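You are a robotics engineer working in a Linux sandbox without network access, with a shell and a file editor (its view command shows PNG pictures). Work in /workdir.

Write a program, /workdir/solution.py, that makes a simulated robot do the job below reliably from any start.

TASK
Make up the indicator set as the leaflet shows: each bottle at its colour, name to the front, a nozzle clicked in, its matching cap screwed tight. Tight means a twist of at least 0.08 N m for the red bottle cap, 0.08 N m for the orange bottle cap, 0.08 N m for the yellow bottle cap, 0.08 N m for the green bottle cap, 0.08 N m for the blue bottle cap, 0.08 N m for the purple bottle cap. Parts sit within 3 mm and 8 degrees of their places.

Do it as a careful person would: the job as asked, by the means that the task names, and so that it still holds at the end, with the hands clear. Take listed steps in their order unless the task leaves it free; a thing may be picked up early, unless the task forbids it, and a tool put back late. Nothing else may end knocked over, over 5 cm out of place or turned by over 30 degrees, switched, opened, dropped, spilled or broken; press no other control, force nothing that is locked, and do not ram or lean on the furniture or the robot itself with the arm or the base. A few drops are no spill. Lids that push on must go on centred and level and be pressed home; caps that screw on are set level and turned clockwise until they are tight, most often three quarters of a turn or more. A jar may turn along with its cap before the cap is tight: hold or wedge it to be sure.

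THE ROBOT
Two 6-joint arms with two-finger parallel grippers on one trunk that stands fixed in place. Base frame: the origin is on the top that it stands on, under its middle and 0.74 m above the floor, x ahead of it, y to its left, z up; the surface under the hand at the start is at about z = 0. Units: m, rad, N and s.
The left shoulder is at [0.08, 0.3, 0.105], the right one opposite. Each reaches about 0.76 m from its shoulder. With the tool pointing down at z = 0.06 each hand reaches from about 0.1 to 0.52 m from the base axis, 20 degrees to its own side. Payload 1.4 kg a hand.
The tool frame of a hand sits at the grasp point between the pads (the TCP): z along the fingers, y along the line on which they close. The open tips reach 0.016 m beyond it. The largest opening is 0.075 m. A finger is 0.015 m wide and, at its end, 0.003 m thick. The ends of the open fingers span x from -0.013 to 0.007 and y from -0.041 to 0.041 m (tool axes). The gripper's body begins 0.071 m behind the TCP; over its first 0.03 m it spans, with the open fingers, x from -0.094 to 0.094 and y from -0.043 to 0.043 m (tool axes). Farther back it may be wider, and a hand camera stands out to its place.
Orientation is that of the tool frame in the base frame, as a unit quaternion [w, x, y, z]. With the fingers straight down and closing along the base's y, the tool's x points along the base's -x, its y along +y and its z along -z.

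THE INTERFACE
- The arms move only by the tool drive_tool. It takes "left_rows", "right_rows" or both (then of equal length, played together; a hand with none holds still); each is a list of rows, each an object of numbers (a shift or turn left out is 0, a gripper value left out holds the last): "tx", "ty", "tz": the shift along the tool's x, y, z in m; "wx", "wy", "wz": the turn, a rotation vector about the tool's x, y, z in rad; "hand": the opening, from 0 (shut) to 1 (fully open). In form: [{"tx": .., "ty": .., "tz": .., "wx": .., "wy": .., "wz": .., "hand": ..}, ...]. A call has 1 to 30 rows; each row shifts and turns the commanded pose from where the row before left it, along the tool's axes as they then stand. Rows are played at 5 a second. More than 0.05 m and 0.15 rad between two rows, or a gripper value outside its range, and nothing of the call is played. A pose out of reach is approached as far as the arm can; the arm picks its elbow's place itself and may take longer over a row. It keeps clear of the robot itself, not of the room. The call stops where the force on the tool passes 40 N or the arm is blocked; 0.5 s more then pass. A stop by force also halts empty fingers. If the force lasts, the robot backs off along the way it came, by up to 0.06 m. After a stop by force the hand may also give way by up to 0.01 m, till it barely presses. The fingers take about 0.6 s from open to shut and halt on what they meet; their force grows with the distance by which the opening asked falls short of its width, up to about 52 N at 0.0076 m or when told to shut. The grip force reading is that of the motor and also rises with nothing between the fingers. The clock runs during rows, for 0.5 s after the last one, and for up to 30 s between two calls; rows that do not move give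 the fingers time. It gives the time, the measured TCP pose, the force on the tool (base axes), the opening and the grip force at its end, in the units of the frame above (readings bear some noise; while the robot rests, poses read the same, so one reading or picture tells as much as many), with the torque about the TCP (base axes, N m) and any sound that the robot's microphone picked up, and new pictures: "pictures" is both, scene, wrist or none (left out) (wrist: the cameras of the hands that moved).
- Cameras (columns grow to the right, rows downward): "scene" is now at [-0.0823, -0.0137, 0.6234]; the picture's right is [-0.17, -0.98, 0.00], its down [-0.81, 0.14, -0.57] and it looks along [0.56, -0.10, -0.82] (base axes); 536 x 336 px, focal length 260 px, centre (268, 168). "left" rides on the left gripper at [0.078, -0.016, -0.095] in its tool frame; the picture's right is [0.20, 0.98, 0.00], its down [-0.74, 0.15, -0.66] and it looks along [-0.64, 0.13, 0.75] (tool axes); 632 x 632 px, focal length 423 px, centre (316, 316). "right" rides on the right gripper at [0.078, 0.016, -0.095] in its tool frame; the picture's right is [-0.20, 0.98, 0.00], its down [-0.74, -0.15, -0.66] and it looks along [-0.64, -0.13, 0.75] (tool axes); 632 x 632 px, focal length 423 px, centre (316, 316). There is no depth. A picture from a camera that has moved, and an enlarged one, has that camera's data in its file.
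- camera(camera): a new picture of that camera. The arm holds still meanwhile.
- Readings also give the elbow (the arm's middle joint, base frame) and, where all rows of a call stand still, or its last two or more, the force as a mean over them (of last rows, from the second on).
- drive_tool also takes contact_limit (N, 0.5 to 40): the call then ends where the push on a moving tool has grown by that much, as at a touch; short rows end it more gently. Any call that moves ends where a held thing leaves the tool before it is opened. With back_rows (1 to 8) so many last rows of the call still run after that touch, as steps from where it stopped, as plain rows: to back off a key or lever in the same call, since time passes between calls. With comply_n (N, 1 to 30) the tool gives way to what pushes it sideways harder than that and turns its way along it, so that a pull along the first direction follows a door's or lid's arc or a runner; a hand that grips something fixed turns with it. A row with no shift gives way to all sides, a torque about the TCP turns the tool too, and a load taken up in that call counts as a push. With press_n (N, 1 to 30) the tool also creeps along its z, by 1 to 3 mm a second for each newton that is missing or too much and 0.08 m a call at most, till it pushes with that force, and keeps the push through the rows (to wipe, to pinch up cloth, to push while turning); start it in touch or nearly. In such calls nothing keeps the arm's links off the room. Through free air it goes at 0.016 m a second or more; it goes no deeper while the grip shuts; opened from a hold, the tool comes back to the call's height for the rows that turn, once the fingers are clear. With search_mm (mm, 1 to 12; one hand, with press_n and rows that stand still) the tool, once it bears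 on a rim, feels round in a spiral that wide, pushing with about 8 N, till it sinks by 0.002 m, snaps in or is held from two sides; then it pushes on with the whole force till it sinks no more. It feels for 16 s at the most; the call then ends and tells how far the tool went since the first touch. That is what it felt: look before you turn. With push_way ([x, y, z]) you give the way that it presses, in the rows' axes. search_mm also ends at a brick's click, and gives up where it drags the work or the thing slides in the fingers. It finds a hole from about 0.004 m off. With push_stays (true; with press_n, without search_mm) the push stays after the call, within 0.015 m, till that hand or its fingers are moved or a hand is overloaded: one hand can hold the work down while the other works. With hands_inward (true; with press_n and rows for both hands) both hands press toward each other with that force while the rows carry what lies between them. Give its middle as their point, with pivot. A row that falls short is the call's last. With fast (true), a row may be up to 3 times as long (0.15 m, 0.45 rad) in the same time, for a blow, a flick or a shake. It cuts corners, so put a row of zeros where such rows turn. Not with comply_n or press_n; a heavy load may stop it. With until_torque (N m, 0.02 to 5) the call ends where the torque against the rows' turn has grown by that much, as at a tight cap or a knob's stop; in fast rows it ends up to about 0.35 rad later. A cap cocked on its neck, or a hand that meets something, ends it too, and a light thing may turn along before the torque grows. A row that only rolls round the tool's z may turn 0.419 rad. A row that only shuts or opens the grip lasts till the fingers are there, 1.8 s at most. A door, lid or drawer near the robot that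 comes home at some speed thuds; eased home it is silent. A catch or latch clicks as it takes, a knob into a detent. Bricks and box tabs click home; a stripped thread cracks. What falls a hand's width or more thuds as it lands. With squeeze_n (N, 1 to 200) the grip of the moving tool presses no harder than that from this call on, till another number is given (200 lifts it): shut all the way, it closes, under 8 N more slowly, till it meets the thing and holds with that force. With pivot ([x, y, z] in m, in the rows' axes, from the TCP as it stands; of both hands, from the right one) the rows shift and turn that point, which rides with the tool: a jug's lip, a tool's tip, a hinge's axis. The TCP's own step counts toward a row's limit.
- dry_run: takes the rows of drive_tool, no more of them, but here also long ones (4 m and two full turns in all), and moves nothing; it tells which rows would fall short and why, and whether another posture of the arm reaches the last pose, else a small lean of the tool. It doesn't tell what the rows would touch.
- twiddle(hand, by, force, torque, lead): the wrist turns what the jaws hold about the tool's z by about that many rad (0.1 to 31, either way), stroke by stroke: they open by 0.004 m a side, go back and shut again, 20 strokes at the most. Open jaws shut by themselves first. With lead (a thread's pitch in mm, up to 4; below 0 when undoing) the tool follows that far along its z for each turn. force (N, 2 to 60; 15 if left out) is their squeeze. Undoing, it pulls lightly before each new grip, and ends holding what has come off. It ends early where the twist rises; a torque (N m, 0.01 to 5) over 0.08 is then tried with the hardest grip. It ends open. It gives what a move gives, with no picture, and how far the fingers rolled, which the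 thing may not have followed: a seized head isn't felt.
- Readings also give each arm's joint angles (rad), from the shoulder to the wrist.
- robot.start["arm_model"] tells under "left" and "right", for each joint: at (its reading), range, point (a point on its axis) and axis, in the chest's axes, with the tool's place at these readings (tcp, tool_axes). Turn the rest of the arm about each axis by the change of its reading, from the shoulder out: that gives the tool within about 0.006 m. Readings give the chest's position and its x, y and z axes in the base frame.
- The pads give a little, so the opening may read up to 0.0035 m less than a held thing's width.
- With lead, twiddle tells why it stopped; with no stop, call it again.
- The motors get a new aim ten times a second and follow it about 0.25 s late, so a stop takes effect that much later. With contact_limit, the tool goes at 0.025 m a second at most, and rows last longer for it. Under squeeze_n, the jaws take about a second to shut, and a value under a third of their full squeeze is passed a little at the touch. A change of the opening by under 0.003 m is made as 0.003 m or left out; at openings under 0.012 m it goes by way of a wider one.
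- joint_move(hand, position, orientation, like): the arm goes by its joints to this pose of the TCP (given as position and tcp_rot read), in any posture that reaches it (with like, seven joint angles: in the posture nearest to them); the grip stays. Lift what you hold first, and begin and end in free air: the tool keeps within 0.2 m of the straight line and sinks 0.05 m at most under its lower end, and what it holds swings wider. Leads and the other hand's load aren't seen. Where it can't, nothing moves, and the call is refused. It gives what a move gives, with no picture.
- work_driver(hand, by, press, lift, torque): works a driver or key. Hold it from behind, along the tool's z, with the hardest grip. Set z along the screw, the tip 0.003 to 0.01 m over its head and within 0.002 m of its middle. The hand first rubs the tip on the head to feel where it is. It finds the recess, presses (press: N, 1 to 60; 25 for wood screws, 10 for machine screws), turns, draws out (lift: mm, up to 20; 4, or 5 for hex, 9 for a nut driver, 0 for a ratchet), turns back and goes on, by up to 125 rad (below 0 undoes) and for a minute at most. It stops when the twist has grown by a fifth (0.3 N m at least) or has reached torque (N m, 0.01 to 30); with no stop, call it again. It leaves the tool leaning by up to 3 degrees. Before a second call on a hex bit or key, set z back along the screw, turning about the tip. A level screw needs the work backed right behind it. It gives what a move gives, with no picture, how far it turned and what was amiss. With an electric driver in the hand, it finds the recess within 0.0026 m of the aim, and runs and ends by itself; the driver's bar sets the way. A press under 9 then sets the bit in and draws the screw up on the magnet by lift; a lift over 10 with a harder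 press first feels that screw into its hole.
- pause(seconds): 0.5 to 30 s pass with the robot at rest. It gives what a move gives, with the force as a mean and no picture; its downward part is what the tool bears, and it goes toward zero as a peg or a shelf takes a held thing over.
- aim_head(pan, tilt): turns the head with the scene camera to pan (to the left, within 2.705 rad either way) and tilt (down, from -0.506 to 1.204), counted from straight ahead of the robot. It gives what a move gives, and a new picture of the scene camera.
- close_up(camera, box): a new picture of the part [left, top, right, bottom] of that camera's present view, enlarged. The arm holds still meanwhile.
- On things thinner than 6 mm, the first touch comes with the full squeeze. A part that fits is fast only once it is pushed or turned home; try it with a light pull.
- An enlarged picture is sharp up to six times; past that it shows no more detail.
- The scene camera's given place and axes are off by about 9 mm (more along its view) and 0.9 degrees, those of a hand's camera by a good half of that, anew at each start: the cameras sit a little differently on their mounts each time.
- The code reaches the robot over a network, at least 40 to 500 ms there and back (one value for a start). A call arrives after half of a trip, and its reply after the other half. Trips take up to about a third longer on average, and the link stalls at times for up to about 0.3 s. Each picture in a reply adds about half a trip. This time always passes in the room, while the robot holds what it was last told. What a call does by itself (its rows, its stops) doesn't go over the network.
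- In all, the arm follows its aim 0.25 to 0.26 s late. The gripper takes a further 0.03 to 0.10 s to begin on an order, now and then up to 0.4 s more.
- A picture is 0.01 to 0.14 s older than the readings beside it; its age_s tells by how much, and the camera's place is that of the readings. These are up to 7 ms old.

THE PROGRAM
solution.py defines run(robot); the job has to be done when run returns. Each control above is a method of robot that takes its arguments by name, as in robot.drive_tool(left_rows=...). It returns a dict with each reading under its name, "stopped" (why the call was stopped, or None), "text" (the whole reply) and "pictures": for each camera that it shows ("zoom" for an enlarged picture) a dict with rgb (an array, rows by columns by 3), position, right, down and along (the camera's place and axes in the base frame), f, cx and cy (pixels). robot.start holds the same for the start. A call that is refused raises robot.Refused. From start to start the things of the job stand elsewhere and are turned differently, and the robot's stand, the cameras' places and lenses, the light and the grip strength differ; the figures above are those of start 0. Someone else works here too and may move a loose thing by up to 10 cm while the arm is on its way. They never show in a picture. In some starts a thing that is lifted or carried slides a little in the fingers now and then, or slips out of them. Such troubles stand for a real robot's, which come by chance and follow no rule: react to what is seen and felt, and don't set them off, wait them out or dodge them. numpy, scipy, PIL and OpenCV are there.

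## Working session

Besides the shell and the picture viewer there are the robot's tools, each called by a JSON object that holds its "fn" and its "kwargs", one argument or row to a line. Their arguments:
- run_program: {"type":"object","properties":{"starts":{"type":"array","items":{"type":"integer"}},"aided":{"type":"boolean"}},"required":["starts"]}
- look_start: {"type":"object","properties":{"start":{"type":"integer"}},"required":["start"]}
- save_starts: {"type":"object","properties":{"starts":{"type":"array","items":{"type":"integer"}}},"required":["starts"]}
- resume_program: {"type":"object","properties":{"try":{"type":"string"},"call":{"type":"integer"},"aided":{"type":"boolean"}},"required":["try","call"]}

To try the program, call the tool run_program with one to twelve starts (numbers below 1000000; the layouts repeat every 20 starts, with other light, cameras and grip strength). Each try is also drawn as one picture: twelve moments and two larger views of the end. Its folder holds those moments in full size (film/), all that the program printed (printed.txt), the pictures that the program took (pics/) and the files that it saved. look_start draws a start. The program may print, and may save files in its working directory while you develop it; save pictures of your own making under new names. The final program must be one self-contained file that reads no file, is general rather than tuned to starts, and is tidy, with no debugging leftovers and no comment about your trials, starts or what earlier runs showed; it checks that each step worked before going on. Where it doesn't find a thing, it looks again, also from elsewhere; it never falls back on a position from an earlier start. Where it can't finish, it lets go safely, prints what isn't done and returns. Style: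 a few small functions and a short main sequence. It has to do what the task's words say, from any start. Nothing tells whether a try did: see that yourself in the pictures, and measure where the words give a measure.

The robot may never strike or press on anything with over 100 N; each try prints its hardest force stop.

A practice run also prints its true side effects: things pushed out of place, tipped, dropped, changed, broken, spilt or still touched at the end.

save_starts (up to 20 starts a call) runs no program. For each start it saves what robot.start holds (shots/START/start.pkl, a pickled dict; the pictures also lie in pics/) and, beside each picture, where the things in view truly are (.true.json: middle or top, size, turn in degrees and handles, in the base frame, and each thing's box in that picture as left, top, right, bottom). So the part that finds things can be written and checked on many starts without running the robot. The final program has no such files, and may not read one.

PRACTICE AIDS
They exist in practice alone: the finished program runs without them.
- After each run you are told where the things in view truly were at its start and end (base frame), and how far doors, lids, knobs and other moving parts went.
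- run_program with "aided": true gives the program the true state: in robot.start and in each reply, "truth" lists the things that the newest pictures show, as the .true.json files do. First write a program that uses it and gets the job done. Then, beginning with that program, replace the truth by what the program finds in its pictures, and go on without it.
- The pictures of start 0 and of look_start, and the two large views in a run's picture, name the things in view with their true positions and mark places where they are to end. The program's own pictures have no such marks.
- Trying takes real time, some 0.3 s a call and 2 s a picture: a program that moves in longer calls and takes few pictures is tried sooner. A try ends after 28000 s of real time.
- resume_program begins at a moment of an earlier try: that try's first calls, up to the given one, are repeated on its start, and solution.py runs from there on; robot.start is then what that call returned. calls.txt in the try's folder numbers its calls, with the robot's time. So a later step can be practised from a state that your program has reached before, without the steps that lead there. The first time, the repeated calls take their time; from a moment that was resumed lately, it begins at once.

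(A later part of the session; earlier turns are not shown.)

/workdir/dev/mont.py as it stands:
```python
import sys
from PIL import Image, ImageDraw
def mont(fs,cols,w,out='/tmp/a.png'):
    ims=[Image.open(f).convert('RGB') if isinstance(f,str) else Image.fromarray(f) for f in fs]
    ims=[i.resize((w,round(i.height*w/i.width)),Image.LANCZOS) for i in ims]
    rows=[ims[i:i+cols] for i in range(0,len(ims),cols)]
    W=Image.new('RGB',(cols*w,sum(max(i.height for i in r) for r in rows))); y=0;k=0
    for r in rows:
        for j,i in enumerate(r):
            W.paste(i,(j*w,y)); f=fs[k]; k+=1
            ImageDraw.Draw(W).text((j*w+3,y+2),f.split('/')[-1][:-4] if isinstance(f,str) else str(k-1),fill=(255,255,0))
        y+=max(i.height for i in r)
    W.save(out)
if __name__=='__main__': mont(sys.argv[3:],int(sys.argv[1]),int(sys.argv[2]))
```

```bash
cd /workdir; ls; cat src/a_geo.py src/b_shapes.py
```

```text
dev
pics
runs
shots
solution.py
src
start0
"""Make up the indicator set: bottles into the rack, nozzles into the bottles, caps screwed on.

Poses are 4x4 matrices in the base frame. A part's frame has its origin under its middle and z along
its axis; a bottle's name faces its -x. The parts' outlines are fitted to the camera pictures, the arms
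are calibrated on the rack, and every grip and every fitting is checked before the next step.
"""
import itertools
from dataclasses import dataclass, field

import cv2
import numpy as np
from scipy.optimize import least_squares
from scipy.spatial.transform import Rotation

# ---------------------------------------------------------------- geometry

X, Y, Z = np.eye(3)
MM, DEG = 0.001, np.pi / 180


def shift(x=0.0, y=0.0, z=0.0):
    """Translation(s); the arguments may be arrays."""
    x, y, z = np.broadcast_arrays(x, y, z)
    T = np.tile(np.eye(4), x.shape + (1, 1))
    T[..., :3, 3] = np.stack([x, y, z], -1)
    return T


def turn(axis, angle):
    """Rotation(s) about the coordinate axis 0, 1 or 2."""
    T = np.tile(np.eye(4), np.shape(angle) + (1, 1))
    i, j = (axis + 1) % 3, (axis + 2) % 3
    T[..., i, i] = T[..., j, j] = np.cos(angle)
    T[..., j, i], T[..., i, j] = np.sin(angle), -np.sin(angle)
    return T


def twist(d):
    """The pose of a shift d[:3] with a rotation vector d[3:]."""
    T = shift(*d[:3])
    T[:3, :3] = cv2.Rodrigues(np.array(d[3:6], float))[0]
    return T


def untwist(T):
    return np.concatenate([T[..., :3, 3], Rotation.from_matrix(T[..., :3, :3]).as_rotvec()], -1)


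def apply(T, points):
    return points @ np.swapaxes(T[..., :3, :3], -1, -2) + T[..., None, :3, 3]


def unit(v):
    return v / (np.linalg.norm(v, axis=-1, keepdims=True) + 1e-12)


def ramp(value, low, high):
    return np.clip((value - low) / (high - low), 0, 1)


def at(T):
    return T[..., :3, 3]


def apart(A, B):
    return np.linalg.norm(at(A) - at(B), axis=-1)


def lean(T):
    return np.arccos(np.clip(T[..., 2, 2], -1, 1))


def heading(v):
    return np.arctan2(v[..., 1], v[..., 0])


inv = np.linalg.inv
DOWN = turn(1, np.pi)

# ---------------------------------------------------------------- arm kinematics

SIDE = {"left": 1, "right": -1}
UPPER_ARM, FOREARM, FOREARM_BEND, WRIST = 0.264, 0.2522, 0.2404, 0.074
SHOULDER, HAND = shift(0.02, 0, 0.105), shift(0.044, 0, 0.1663)
JOINT_LOW = np.array([-1.9, -1.2, 0.3, -1.535, -1.3, -2.059])
JOINT_HIGH = np.array([1.9, 1.9, 3.0, 1.535, 1.3, 2.059])


def arm_base(side):
    return shift(0.06, 0.3 * SIDE[side])


def arm_frames(side, q):
    """Frames of shoulder, elbow, wrist, hand and TCP for joint angles q (..., 6)."""
    shoulder = arm_base(side) @ turn(2, q[..., 0]) @ SHOULDER @ turn(1, q[..., 1])
    elbow = shoulder @ shift(z=UPPER_ARM) @ turn(1, q[..., 2] - FOREARM_BEND)
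    wrist = elbow @ shift(z=FOREARM) @ turn(1, q[..., 3] + FOREARM_BEND)
    hand = wrist @ shift(z=WRIST) @ turn(0, q[..., 4]) @ turn(2, q[..., 5])
    return shoulder, elbow, wrist, hand, hand @ HAND


def forward(side, q):
    return arm_frames(side, q)[-1]


def inverse(side, T):
    """Joint angles for TCP poses; NaN out of reach."""
    hand = inv(arm_base(side)) @ T @ inv(HAND)
    yaw = heading(at(hand))
    hand = inv(SHOULDER) @ turn(2, -yaw) @ hand
    pitch = np.arctan2(hand[..., 0, 2], hand[..., 2, 2]) % (2 * np.pi)
    swing = -np.arcsin(np.clip(hand[..., 1, 2], -1, 1))
    roll = heading((turn(0, -swing) @ turn(1, -pitch) @ hand)[..., :3, 0])
    r, z = hand[..., 0, 3] - WRIST * np.sin(pitch), hand[..., 2, 3] - WRIST * np.cos(pitch)
    cosine = (r * r + z * z - UPPER_ARM ** 2 - FOREARM ** 2) / (2 * UPPER_ARM * FOREARM)
    bend = np.arccos(np.where(abs(cosine) < 1, cosine, np.nan))
    upper = np.arctan2(r, z) - np.arctan2(FOREARM * np.sin(bend), UPPER_ARM + FOREARM * cosine)
    elbow = bend + FOREARM_BEND
    return np.stack([yaw, upper, elbow, pitch - upper - elbow, swing, roll], -1)


def joint_room(q):
    """The angle left to the nearest joint limit."""
    return np.nan_to_num(np.minimum(q - JOINT_LOW, JOINT_HIGH - q).min(-1), nan=-1)


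# ---------------------------------------------------------------- the things' shapes

COLOURS = ["red", "orange", "yellow", "green", "blue", "purple"]
HUES = {"red": (1, 9), "orange": (21, 8), "yellow": (46, 10), "green": (142, 28), "blue": (221, 16),
        "purple": (277, 22), "amber": (20, 12), "wood": (30, 8)}  # hue and its spread, degrees
RACK_TOP, SOCKET_FLOOR, SOCKET_PITCH = 0.022, 0.004, 0.058
BLOCK_TOP, HOLE_PITCH = 0.016, 0.045
BOTTLE_TOP, STEM, COLLAR = 0.076, 0.008, 0.008
WIDTH = {"bottle": 0.032, "nozzle": 0.015, "cap": 0.025}
HEIGHT = {"bottle": BOTTLE_TOP, "nozzle": 0.031, "cap": 0.040}
LEAFLET_LEAN = turn(1, 18 * DEG)


@dataclass
class Piece:
    """A convex piece of a thing, told from its surroundings by one feature of the picture."""
    corners: np.ndarray
    feature: str
    normal: np.ndarray = None  # a flat piece shows only from this side
    weight: float = 1.0


def rings(*profile):
    a = np.linspace(0, 2 * np.pi, 40, endpoint=False)
    return np.vstack([np.c_[r * np.cos(a), r * np.sin(a), 0 * a + z] for r, z in profile]) * MM


def squares(*profile):
    """Squares with rounded corners, from (half width, corner radius, height) in mm."""
    a = np.repeat(np.arange(4), 5) * np.pi / 2
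    b = a + np.tile(np.linspace(0, np.pi / 2, 5), 4)
    corner = np.sqrt(2) * np.c_[np.cos(a + np.pi / 4), np.sin(a + np.pi / 4)]
    return np.vstack([np.c_[corner * (h - r) + r * np.c_[np.cos(b), np.sin(b)], 0 * a + z]
                      for h, r, z in profile]) * MM


def box(xs, ys, zs):
    return np.array(list(itertools.product(xs, ys, zs))) * MM


LABEL = box([-16], [-11.5, 11.5], [26, 45])


def shape(kind, colour=None):
    if kind == "bottle":
        return [Piece(squares((15.5, 5, 0), (15.5, 5, 17.3)), "amber", weight=0.3),
                Piece(squares((16, 5, 17.3), (16, 5, 52)), colour + " sleeve"),
                Piece(squares((15.8, 5, 52), (15.6, 5, 54.7), (8, 8, 63)), "amber", weight=0.3),
                Piece(rings((8.8, 63), (8.8, 76)), "amber")]
    if kind == "cap":
        return [Piece(rings((12.6, 0), (12.6, 21.7), (7.1, 40)), colour)]
    if kind == "nozzle":
        return [Piece(rings((5.4, 0), (5.6, 8)), "light"), Piece(rings((7.5, 8), (7.5, 16)), "light"),
                Piece(rings((4.3, 16), (1.6, 30.5)), "light")]
    if kind == "block":
        return [Piece(box([-20, 20], [-135, 135], [0, 16]), "wood")]
    if kind == "leaflet":
        return [Piece(apply(LEAFLET_LEAN, box([0], [-210, 210], [0, 280])), "light", -X)]
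    top = [RACK_TOP / MM]
    tags = [Piece(box([-44, -24], (2.5 - i) * SOCKET_PITCH / MM + np.array([-20, 20]), top), c, Z)
            for i, c in enumerate(COLOURS)]
    return tags + [Piece(box([-48, 26], [-178, 178], top), "light", Z, 0.5)]


FINGER_EDGE = np.array([[-39.8, 0, -30], [-17.2, 0, 2.8], [-5.4, 0, 16], [5.2, 0, 16], [6.2, 2.4, 15.9],
                        [7.4, 6.6, -12.8], [8.5, 16.7, -40]]) * MM


def finger_pieces(opening):
    """Both fingers in the tool frame, each as its tip and its root."""
    tip = np.vstack([FINGER_EDGE[1:6], np.array([[-27.9, 0, -12.8], [7.4, 0, -12.8]]) * MM])
    root = np.vstack([tip[-3:], np.array([[-63.9, 0, -65], [9.5, 26, -65], [9.5, 0, -65]]) * MM])
    return [Piece((part + Y * opening / 2) * [1, s, 1], "dark") for s in (1, -1) for part in (tip, root)]
```

```bash
cd /workdir; cat src/c_vision.py; cat dev/lib.py
```

```text
# ---------------------------------------------------------------- fitting outlines to pictures

def picture_pose(picture):
    T = shift(*picture["position"])
    T[:3, :3] = Rotation.from_matrix(np.array([picture[k] for k in ("right", "down", "along")]).T).as_matrix()
    return T


class View:
    """A picture with the pose of its camera, and a mask of what the robot hides in it."""

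    def __init__(self, picture, pose, exposure=None):
        self.rgb = np.asarray(picture["rgb"], np.float32)
        self.pose, self.f = pose, picture["f"]
        self.centre = np.array([picture["cx"], picture["cy"]]) - 0.5
        self.open = np.ones(self.rgb.shape[:2], np.float32)
        self.features = {}

    def project(self, points):
        p = (points - at(self.pose)) @ self.pose[:3, :3]
        return p[..., :2] / np.maximum(p[..., 2:], 1e-3) * self.f + self.centre

    def on_level(self, uv, z):
        """Where the rays through the pixels uv meet the height z."""
        ray = np.append((uv - self.centre) / self.f, np.ones(np.shape(uv)[:-1] + (1,)), -1) @ self.pose[:3, :3].T
        return at(self.pose) + ray * (z - self.pose[2, 3]) / np.minimum(ray[..., 2:], -1e-3)

    def pixels_per_m(self, T):
        return self.f / max((at(T) - at(self.pose)) @ self.pose[:3, 2], 0.02)

    def hide(self, points, margin=3):
        hull = cv2.convexHull(np.clip(self.project(points), -9999, 9999).astype(np.int32))
        cv2.fillConvexPoly(self.open, hull, 0)
        cv2.polylines(self.open, [hull], True, 0, 2 * margin)

    def feature(self, name):
        """An image that is higher by about 1 on a piece with this feature than beside it."""
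        if name not in self.features:
            self.features[name] = self.make_feature(name).astype(np.float32)
        return self.features[name]

    def make_feature(self, name):
        smooth = cv2.GaussianBlur(self.rgb, (0, 0), 0.8)
        if name == "hsv":
            return cv2.cvtColor(smooth, cv2.COLOR_RGB2HSV)
        if name == "dark":
            return -np.log(smooth.mean(2) + 8) / 0.4
        hue, saturation, value = np.moveaxis(self.feature("hsv"), -1, 0)
        if name == "light":
            return np.log(np.maximum(smooth.min(2), 40)) / 0.2
        middle, spread = HUES[name.split()[0]]
        match = np.exp(-(((hue - middle + 180) % 360 - 180) / spread) ** 4) * ramp(value * saturation, 8, 18)
        if name == "orange sleeve":  # of the glass's hue, but more vivid
            return match * np.minimum(value * saturation / 40, 3)
        return match * (ramp(saturation, 0.15, 0.35) if name == "amber" else ramp(saturation, 0.25, 0.45))


def sample(image, uv):
    """Bilinear samples of an image at pixels uv (..., 2); zero outside it."""
    flat = np.clip(uv, -99, 9999).reshape(-1, 2).astype(np.float32)
    maps = np.pad(flat, ((0, -len(flat) % 256 + 256), (0, 0))).reshape(-1, 256, 2)
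    values = cv2.remap(image, maps, None, cv2.INTER_LINEAR)
    return values.reshape((-1,) + image.shape[2:])[:len(flat)].reshape(uv.shape[:-1] + image.shape[2:])


@dataclass
class Outline:
    points: np.ndarray  # in the thing's frame
    normals: np.ndarray  # outward, in the picture
    features: np.ndarray
    weights: np.ndarray


def outline(pieces, T, view, count=40):
    """Points along the visible outlines of a thing's pieces at the pose T."""
    eye = at(inv(T) @ view.pose)
    hulls = []
    for piece in pieces:
        if piece.normal is None or unit(eye - piece.corners.mean(0)) @ piece.normal > 0.1:
            uv = view.project(apply(T, piece.corners))
            order = cv2.convexHull(uv.astype(np.float32), returnPoints=False)[:, 0]
            order = np.append(order, order[0])
            step = np.diff(uv[order], axis=0)
            hulls.append((piece, order, uv[order], step, unit(step[:, ::-1] * [1, -1])))
    parts = [(np.zeros((0, 3)), np.zeros((0, 2)), np.zeros(0, object), np.zeros(0))]
    for piece, order, uv, step, normals in hulls:
        length = np.append(0, np.cumsum(np.linalg.norm(step, axis=1)))
        n = int(count * np.clip(np.ptp(piece.corners, axis=0).max() / 0.035, 0.6, 4))
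        place = np.interp((np.arange(n) + 0.5) / n * length[-1], length, np.arange(len(length)))
        i = np.minimum(place.astype(int), len(step) - 1)
        points = piece.corners[order[i]] + np.diff(piece.corners[order], axis=0)[i] * (place - i)[:, None]
        normal, keep = normals[i], np.ones(n, bool)
        features, weights = np.full(n, piece.feature, object), np.full(n, piece.weight)
        beyond = view.project(apply(T, points)) + normal
        for other, _, other_uv, _, other_normals in hulls:
            if other is piece or other.normal is not None:
                continue
            inside = ((beyond[:, None] - other_uv[:-1]) * other_normals).sum(2).max(1) < 0
            mine, its = piece.corners[:, 2].mean(), other.corners[:, 2].mean()
            if other.feature == piece.feature or (its - mine) * (eye[2] - (its + mine) / 2) > 0:
                keep &= ~inside
            elif other.weight > piece.weight:  # the piece behind shows this edge better
                features[inside], weights[inside], normal[inside] = other.feature, other.weight, -normals[i][inside]
        parts.append((points[keep], normal[keep], features[keep], weights[keep]))
    return Outline(*map(np.concatenate, zip(*parts)))


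def feature_values(view, line, uv):
    """Each outline point's own feature at the pixels uv (points, ..., 2)."""
    values = np.zeros(uv.shape[:-1], np.float32)
    for name in set(line.features):
        values[line.features == name] = sample(view.feature(name), uv[line.features == name])
    return values


def support(view, line, T, shifts, band):
    """How well the picture shows the outline at T moved by each of the shifts: up to 1."""
    uv = view.project(apply(T, line.points)[:, None] + shifts)
    inner, outer = uv - band * line.normals[:, None], uv + band * line.normals[:, None]
    weight = line.weights[:, None] * (sample(view.open, inner) * sample(view.open, outer) > 0.99)
    contrast = np.clip(feature_values(view, line, inner) - feature_values(view, line, outer), -0.3, 1)
    return (contrast * weight).sum(0) / np.maximum(weight.sum(0), 0.6 * line.weights.sum() + 1e-6)


def find_edges(view, line, T, reach):
    """The edge within reach pixels of each outline point: its pixel, and whether it is found or hidden."""
    uv = view.project(apply(T, line.points))
    steps = np.arange(-reach - 3, reach + 3.1, 0.5)
    track = uv[:, None] + line.normals[:, None] * steps[:, None]
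    along = line.normals[:, None, ::-1] * [1, -1]
    colours = sum(sample(view.rgb, track + k * along) for k in (-1, 0, 1)) / 3
    slope = np.linalg.norm(np.gradient(cv2.GaussianBlur(colours, (5, 1), 0), axis=1), axis=2)
    values, shown = feature_values(view, line, track), sample(view.open, track) > 0.99
    contrast = np.clip(np.roll(values, 4, 1) - np.roll(values, -4, 1), 0, 1)
    contrast *= np.roll(shown, 4, 1) & np.roll(shown, -4, 1) & (abs(steps) <= reach)
    peak = (slope >= np.roll(slope, 1, 1)) & (slope >= np.roll(slope, -1, 1))
    best = (np.sqrt(slope) * peak * contrast / (1 + (steps / reach) ** 2)).argmax(1).clip(1, len(steps) - 2)
    rows = np.arange(len(uv))
    a, b, c = (slope[rows, best + k] for k in (-1, 0, 1))
    offset = steps[best] + 0.5 * np.clip((c - a) / (2 * (2 * b - a - c) + 1e-6), -1, 1)
    hidden = ~shown[:, abs(steps) <= 2].all(1)
    return uv + line.normals * offset[:, None], (contrast[rows, best] > 0.25) & ~hidden, hidden


@dataclass
class Fit:
    pose: np.ndarray
    score: float  # the share of the visible outline that lies on an edge
    shown: float  # the share of the outline that is visible
    information: np.ndarray = None


def fit(pieces, T, views, freedom, reach=4 * MM, tracer=outline):
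    """Refine the pose T on the views' edges. The columns of freedom are its likely twists."""
    x = np.zeros(freedom.shape[1])
    for narrowing in (1, 0.7, 0.45, 0.3, 0.15, 0.1):
        pose, found = T @ twist(freedom @ x), []
        for view in views:
            line = tracer(pieces, pose, view)
            pixels = float(np.clip(np.ceil(reach * narrowing * view.pixels_per_m(pose)), 2, 40))
            if len(line.points):
                found.append((view, line, *find_edges(view, line, pose, pixels), pixels))
        if not found:
            return Fit(T, 0, 0)
        weights = np.concatenate([line.weights * ok for _, line, _, ok, _, _ in found])
        scale = np.concatenate([np.full(len(ok), max(pixels / 4, 0.6)) for _, _, _, ok, _, pixels in found])

        def misses(x):
            moved = T @ twist(freedom @ x)
            return np.concatenate([((view.project(apply(moved, line.points)) - edges) * line.normals).sum(1)
                                   for view, line, edges, *_ in found])

        for _ in range(3):
            miss = misses(x)
            J = np.array([misses(x + 1e-3 * e) - miss for e in np.eye(len(x))]).T / 1e-3
            w = weights / (1 + (miss / scale) ** 2) ** 2 / (3 * scale) ** 2
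            information = J.T @ (J * w[:, None])
            x = x - np.linalg.solve(information + np.eye(len(x)), J.T @ (miss * w) + x)
    everything = np.concatenate([line.weights for _, line, *_ in found])
    visible = everything[~np.concatenate([hidden for *_, hidden, _ in found])].sum()
    score = weights[abs(misses(x)) < 1.5].sum() / max(visible, 1)
    return Fit(T @ twist(freedom @ x), score, visible / everything.sum(), information)


def spread(shifts, turns):
    """A freedom with these deviations along (mm) and about (degrees) a thing's own axes."""
    return np.diag(np.r_[np.broadcast_to(shifts, 3) * MM, np.broadcast_to(turns, 3) * DEG])


def spread_in(frame, T, shifts, turns):
    """A freedom for the pose T with deviations along and about the axes of another frame, about its origin."""
    F = inv(T) @ frame
    R = F[:3, :3]
    return np.block([[R, np.cross(at(F), R.T).T], [np.zeros((3, 3)), R]]) @ spread(shifts, turns)


def search(pieces, poses, view, radius, step):
    """The best supported of the poses, each slid over the table within the radius, and its support."""
    grid = np.arange(-radius, radius + 1e-6, step)
    shifts = np.array([(x, y, 0) for x in grid for y in grid])
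    best = (-1, poses[0])
    for T in poses:
        line = outline(pieces, T, view, 20)
        if len(line.points):
            scores = support(view, line, T, shifts, max(1.5, 0.8 * step * view.pixels_per_m(T)))
            if scores.max() > best[0]:
                best = (scores.max(), shift(*shifts[scores.argmax()]) @ T)
    return best[::-1]


def finger_outline(opening, T, view):
    """The long edges that the fingers show to their own hand's camera."""
    points, normals = [], []
    for s, (i, n) in itertools.product((1, -1), [(0, 24), (1, 8), (3, 3), (4, 14), (5, 14)]):
        ends = (FINGER_EDGE[i:i + 2] + Y * opening / 2) * [1, s, 1]
        points.append(np.linspace(*ends, n + 4)[2:-2])
        a, b = view.project(apply(T, ends))
        normals.append(np.tile(unit(b - a)[::-1] * [s, -s], (n, 1)))
    points = np.vstack(points)
    return Outline(points, np.vstack(normals), np.full(len(points), "dark"), np.ones(len(points)))


def nominal_mount(side):
    """The pose of a hand's camera in its tool frame, as built."""
    s = SIDE[side]
    right, along = unit(np.array([0.2027 * s, 0.9792, 0])), unit(np.array([-0.643, 0.1331 * s, 0.7542]))
    T = shift(0.078, -0.016 * s, -0.0955)
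    T[:3, :3] = np.array([right, np.cross(along, right), along]).T
    return T


def fit_mount(side, pictures, opening):
    """Where a hand's camera really sits, from the fingers in its pictures."""
    views = [View(picture, nominal_mount(side)) for picture in pictures]
    line, middle = finger_outline(opening, np.eye(4), views[0]), np.zeros(3)
    for step in (3 * MM, 1.5 * MM, 0.7 * MM):
        shifts = middle + np.array(list(itertools.product(range(-7, 8), repeat=3))) * step
        middle = shifts[sum(support(v, line, np.eye(4), shifts, step * 3000) for v in views).argmax()]
    T = shift(*middle)
    found = fit(opening, T, views, spread_in(nominal_mount(side), T, 5, 0.4), 3 * MM, finger_outline)
    return Fit(inv(found.pose) @ nominal_mount(side), found.score, found.shown)

import glob,pickle,json,sys,time
for _f in sorted(glob.glob('/workdir/src/[a-y]_*.py')): exec(compile(open(_f).read(),_f,'exec'))
from PIL import Image
sys.path.insert(0,'/workdir/dev')
from mont import mont
np.set_printoptions(precision=4,suppress=True,linewidth=200)
def draw(view,items,crop=None,size=300,tracer=None):
    """items: list of (pieces,T)"""
    pts=[view.project(apply(T,(tracer or outline)(p,T,view).points)) for p,T in items]
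    im=(255*(view.rgb/255.)**0.7).astype('u1'); im[(view.open<0.5)&(np.indices(view.open.shape).sum(0)%6==0)]=[0,120,255]
    if crop:
        a=np.vstack(pts[:1]); c=(a.min(0)+a.max(0))/2; h=np.ptp(a,axis=0).max()*0.5*crop; k=size/(2*h)
        im=cv2.warpAffine(im,np.array([[k,0,size/2-k*c[0]],[0,k,size/2-k*c[1]]]),(size,size),flags=cv2.INTER_CUBIC); pts=[(p-c)*k+size/2 for p in pts]
    for p in pts:
        for u in np.clip(p,-999,9999): cv2.circle(im,tuple((u*16).astype(int)),14,(0,255,255),-1,cv2.LINE_AA,4)
    return im
```

```bash
cd /workdir; cat dev/mot.py; cat dev/cal2.py; cat shots/0/pics/*scene*.true.json | head -c 5000; ls shots/0 shots/0/pics
```

```text
import pickle
LOG=[]
class Rob:
    def __init__(s,robot): s.r=robot; s.last=robot.start; s.n=0
    def call(s,name,**k):
        r=getattr(s.r,name)(**k); s.n+=1
        if 'left_position' in r: s.last=r
        LOG.append(dict(n=s.n,name=name,args={a:b for a,b in k.items() if 'rows' not in a},reply=r,state={a:b for a,b in s.last.items() if a not in('pictures','text','truth')}))
        return r
    def pose(s,h): return np.array(s.last[h+'_position']),quat(s.last[h+'_tcp_rot'])
    def rows(s,h,path,hand=None):
        p,R=s.pose(h); out=[]
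        for p1,R1 in path:
            d=R.T@(p1-p); w=rotvec(R.T@R1)
            row=dict(zip(['tx','ty','tz','wx','wy','wz'],map(float,[*d,*w])))
            if hand is not None: row['hand']=hand
            out.append(row); p,R=p1,R1
        return out
    def line(s,h,p1,R1,step=0.04,hand=None,**k):
        p,R=s.pose(h); w=rotvec(R.T@R1)
        n=int(max(np.linalg.norm(p1-p)/step,np.linalg.norm(w)/0.13))+1
        return s.call('drive_tool',**{h+'_rows':s.rows(h,[(p+(p1-p)*t,R@rot(w*t)) for t in np.arange(1,n+1)/n],hand)},**k)
    def joint(s,h,p1,R1,hand=None):
        q0=ik(h,*s.pose(h)); q1=ik(h,p1,R1)
        n=int(np.abs(q1-q0).sum()/0.1)+1
        path=[fk(h,q0+(q1-q0)*t) for t in np.arange(1,n+1)/n]
        rows=s.rows(h,path,hand)
        for i in range(0,len(rows),30): r=s.call('drive_tool',**{h+'_rows':rows[i:i+30]})
        return r
    def settle(s,h,p1,R1,n=2):
        for i in range(n): s.line(h,p1,R1)
def save(): pickle.dump(LOG,open('log.pkl','wb'))
def aim(h,p,tilt,roll,side=0):
    b=np.array([0.06,0.3*SIDE[h]]); a=np.arctan2(*(p[:2]-b)[::-1])
    return rot(UP*a)@rot([0,-np.radians(tilt),0])@rot([np.radians(side),0,0])@DOWN@rot(UP*np.radians(roll))
from lib import *
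D=pickle.load(open('/tmp/D5.pkl','rb'))
def levers(h,q,c=(0.008,0,0.06)):
    s,e,w,hand,_=arm_frames(h,q); com=at(hand@shift(*c))
    ax=[s[...,:3,1]]*3+[(hand@turn(2,-q[...,5]))[...,:3,0]]
    l=[(np.cross(com-at(F),-Z)*a).sum(-1) for F,a in zip((s,e,w,hand),ax)]
    return np.stack([0*l[0]]+l+[0*l[0]],-1)
for name,on in [('off',[0,0,0,0,0]),('+base',[1,0,0,0,0]),('+flex',[1,1,0,0,0]),('+lash',[1,1,1,0,0]),('+dir',[1,1,1,1,0]),('+tool',[1,1,1,1,1])]:
  for h in SIDE:
    Q,C,sg=D[h]
    def res(x,pr=True):
        lv=levers(h,Q,(0.008+x[33]*0.005,0,0.06))
        q=Q+x[:6]*2*DEG+on[1]*x[9:15]*0.04*lv+on[2]*x[15:21]*0.3*DEG*np.tanh(lv/0.003)-on[3]*x[21:27]*.3*DEG*sg
        T=shift(*(on[0]*x[6:9]*0.008))@forward(h,q)@twist(on[4]*x[27:33]*[.001,.001,.001,.005,.005,.005])
        r=untwist(inv(shift(0.272,-0.016)@C)@T)*([1000]*3+[57.3]*3)
        return np.r_[(r/[.4,.4,.4,.2,.2,.2]).ravel(),x] if pr else r
    x=least_squares(res,np.zeros(34)).x; r=res(x,False)
    print(name,h,np.sqrt((r**2).mean(0)).round(2),'off',(x[:6]*2).round(1),'base',(x[6:9]*8).round(1))
    if name in('+dir','+tool'): print('     flex',(x[9:15]*.04).round(3),'lash',(x[15:21]*.3).round(2),'dir',(x[21:27]*.3).round(2),'tool',x[27:34].round(1))
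{"time_s": 0.0, "things": [{"name": "red dropper bottle", "centre": [0.351, 0.166, 0.038], "size": [0.032, 0.032, 0.076], "yaw": -161.0, "tilt": 0, "foot_top_z": [0.0, 0.076], "box": [160, 157, 180, 181]}, {"name": "orange dropper bottle", "centre": [0.151, 0.127, 0.038], "size": [0.032, 0.032, 0.076], "yaw": -91.0, "tilt": 0, "foot_top_z": [0.0, 0.076], "box": [175, 228, 195, 250]}, {"name": "yellow dropper bottle", "centre": [0.416, 0.215, 0.038], "size": [0.032, 0.032, 0.076], "yaw": -77.0, "tilt": 0, "foot_top_z": [0.0, 0.076], "box": [144, 140, 162, 165]}, {"name": "green dropper bottle", "centre": [0.165, 0.272, 0.038], "size": [0.032, 0.032, 0.076], "yaw": -65.0, "tilt": 0, "foot_top_z": [0.0, 0.076], "box": [106, 231, 134, 256]}, {"name": "blue dropper bottle", "centre": [0.467, 0.047, 0.038], "size": [0.032, 0.032, 0.076], "yaw": -82.0, "tilt": 0, "foot_top_z": [0.0, 0.076], "box": [205, 120, 219, 144]}, {"name": "purple dropper bottle", "centre": [0.284, 0.093, 0.038], "size": [0.032, 0.032, 0.076], "yaw": -66.0, "tilt": 0, "foot_top_z": [0.0, 0.076], "box": [189, 175, 208, 199]}, {"name": "red bottle cap", "centre": [0.176, -0.466, 0.02], "size": [0.025, 0.025, 0.04], "yaw": -98.0, "tilt": 0, "foot_top_z": [0.0, 0.04], "box": [410, 187, 422, 200]}, {"name": "dropper nozzle", "centre": [0.331, -0.188, 0.024], "size": [0.015, 0.015, 0.031], "yaw": -93.0, "tilt": 0, "foot_top_z": [0.008, 0.039], "box": [296, 156, 302, 163]}, {"name": "dropper nozzle", "centre": [0.328, -0.233, 0.024], "size": [0.015, 0.015, 0.031], "yaw": -93.0, "tilt": 0, "foot_top_z": [0.008, 0.039], "box": [311, 154, 317, 162]}, {"name": "dropper nozzle", "centre": [0.326, -0.278, 0.024], "size": [0.015, 0.015, 0.031], "yaw": -93.0, "tilt": 0, "foot_top_z": [0.008, 0.039]}, {"name": "dropper nozzle",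 "centre": [0.324, -0.323, 0.024], "size": [0.015, 0.015, 0.031], "yaw": -93.0, "tilt": 0, "foot_top_z": [0.008, 0.039], "box": [342, 151, 348, 159]}, {"name": "purple bottle cap", "centre": [0.369, -0.417, 0.013], "size": [0.025, 0.025, 0.04], "yaw": 86.0, "tilt": 90, "foot_top_z": [0.0, 0.025], "box": [361, 137, 377, 146]}, {"name": "leaflet", "centre": [0.516, -0.205, 0.133], "size": [0.42, 0.193, 0.265], "yaw": -93.0, "tilt": 0, "foot_top_z": [0.0, 0.265], "box": [212, 28, 370, 146]}, {"name": "nozzle block", "centre": [0.33, -0.21, 0.008], "size": [0.27, 0.04, 0.016], "yaw": -93.0, "tilt": 0, "foot_top_z": [0.0, 0.016], "box": [259, 151, 354, 174]}]}shots/0:
pics
start.pkl

shots/0/pics:
000_left.json
000_left.png
000_left.true.json
000_right.json
000_right.png
000_right.true.json
000_scene.json
000_scene.png
000_scene.true.json
```

View /workdir/start0/pics/000_scene.png

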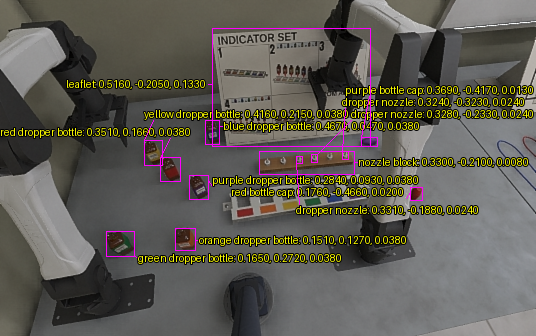

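```bash
cd /workdir; cat dev/mont.py; python3 dev/mont.py 3 536 shots/{1,2,3,4,6,7,8,9,10}/pics/000_scene.png; ls runs; ls runs/*/pics | head -150 | tr '\n' ' '; cat shots/0/pics/000_left.json
```

```text
import sys
from PIL import Image, ImageDraw
def mont(fs,cols,w,out='/tmp/a.png'):
    ims=[Image.open(f).convert('RGB') if isinstance(f,str) else Image.fromarray(f) for f in fs]
    ims=[i.resize((w,round(i.height*w/i.width)),Image.LANCZOS) for i in ims]
    rows=[ims[i:i+cols] for i in range(0,len(ims),cols)]
    W=Image.new('RGB',(cols*w,sum(max(i.height for i in r) for r in rows))); y=0;k=0
    for r in rows:
        for j,i in enumerate(r):
            W.paste(i,(j*w,y)); f=fs[k]; k+=1
            ImageDraw.Draw(W).text((j*w+3,y+2),f.split('/')[-1][:-4] if isinstance(f,str) else str(k-1),fill=(255,255,0))
        y+=max(i.height for i in r)
    W.save(out)
if __name__=='__main__': mont(sys.argv[3:],int(sys.argv[1]),int(sys.argv[2]))
002_start5
003_start5
004_start5
005_start5
006_start5
runs/002_start5/pics: 000_left.json 000_left.png 000_right.json 000_right.png 000_scene.json 000_scene.png 001_zoom.json 001_zoom.png 002_zoom.json 002_zoom.png 003_zoom.json 003_zoom.png  runs/003_start5/pics: 000_left.json 000_left.png 000_right.json 000_right.png 000_scene.json 000_scene.png  runs/004_start5/pics: 000_left.json 000_left.png 000_right.json 000_right.png 000_scene.json 000_scene.png  runs/005_start5/pics: 000_left.json 000_left.png 000_right.json 000_right.png 000_scene.json 000_scene.png 001_zoom.json 001_zoom.png 002_zoom.json 002_zoom.png 008_right.json 008_right.png 013_right.json 013_right.png 018_right.json 018_right.png 024_right.json 024_right.png 025_zoom.json 025_zoom.png 030_right.json 030_right.png 036_right.json 036_right.png 040_right.json 040_right.png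 044_right.json 044_right.png 045_zoom.json 045_zoom.png 049_right.json 049_right.png 053_right.json 053_right.png 057_right.json 057_right.png 061_right.json 061_right.png 062_zoom.json 062_zoom.png 066_right.json 066_right.png 071_right.json 071_right.png 076_right.json 076_right.png 083_right.json 083_right.png 084_zoom.json 084_zoom.png 089_right.json 089_right.png 094_right.json 094_right.png 099_right.json 099_right.png 102_right.json 102_right.png 103_zoom.json 103_zoom.png 108_right.json 108_right.png 113_right.json 113_right.png 119_left.json 119_left.png 122_left.json 122_left.png 126_left.json 126_left.png 129_left.json 129_left.png 130_zoom.json 130_zoom.png 134_left.json 134_left.png 137_left.json 137_left.png 140_left.json 140_left.png 144_left.json 144_left.png 145_zoom.json 145_zoom.png 148_left.json 148_left.png 153_left.json 153_left.png 156_left.json 156_left.png 160_left.json 160_left.png 161_zoom.json 161_zoom.png 164_left.json 164_left.png 168_left.json 168_left.png 172_left.json 172_left.png 175_left.json 175_left.png 176_zoom.json 176_zoom.png 180_left.json 180_left.png 183_left.json 183_left.png 186_left.json 186_left.png 191_left.json 191_left.png 192_zoom.json 192_zoom.png 195_left.json 195_left.png 199_left.json 199_left.png  {"position": [0.3209, 0.2808, 0.2058], "right": [-0.2018, 0.9794, -0.0031], "down": [0.7466, 0.1559, 0.6468], "along": [0.6339, 0.1283, -0.7627], "f": 422.9, "cx": 316.0, "cy": 316.0, "age_s": 0.095}
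```

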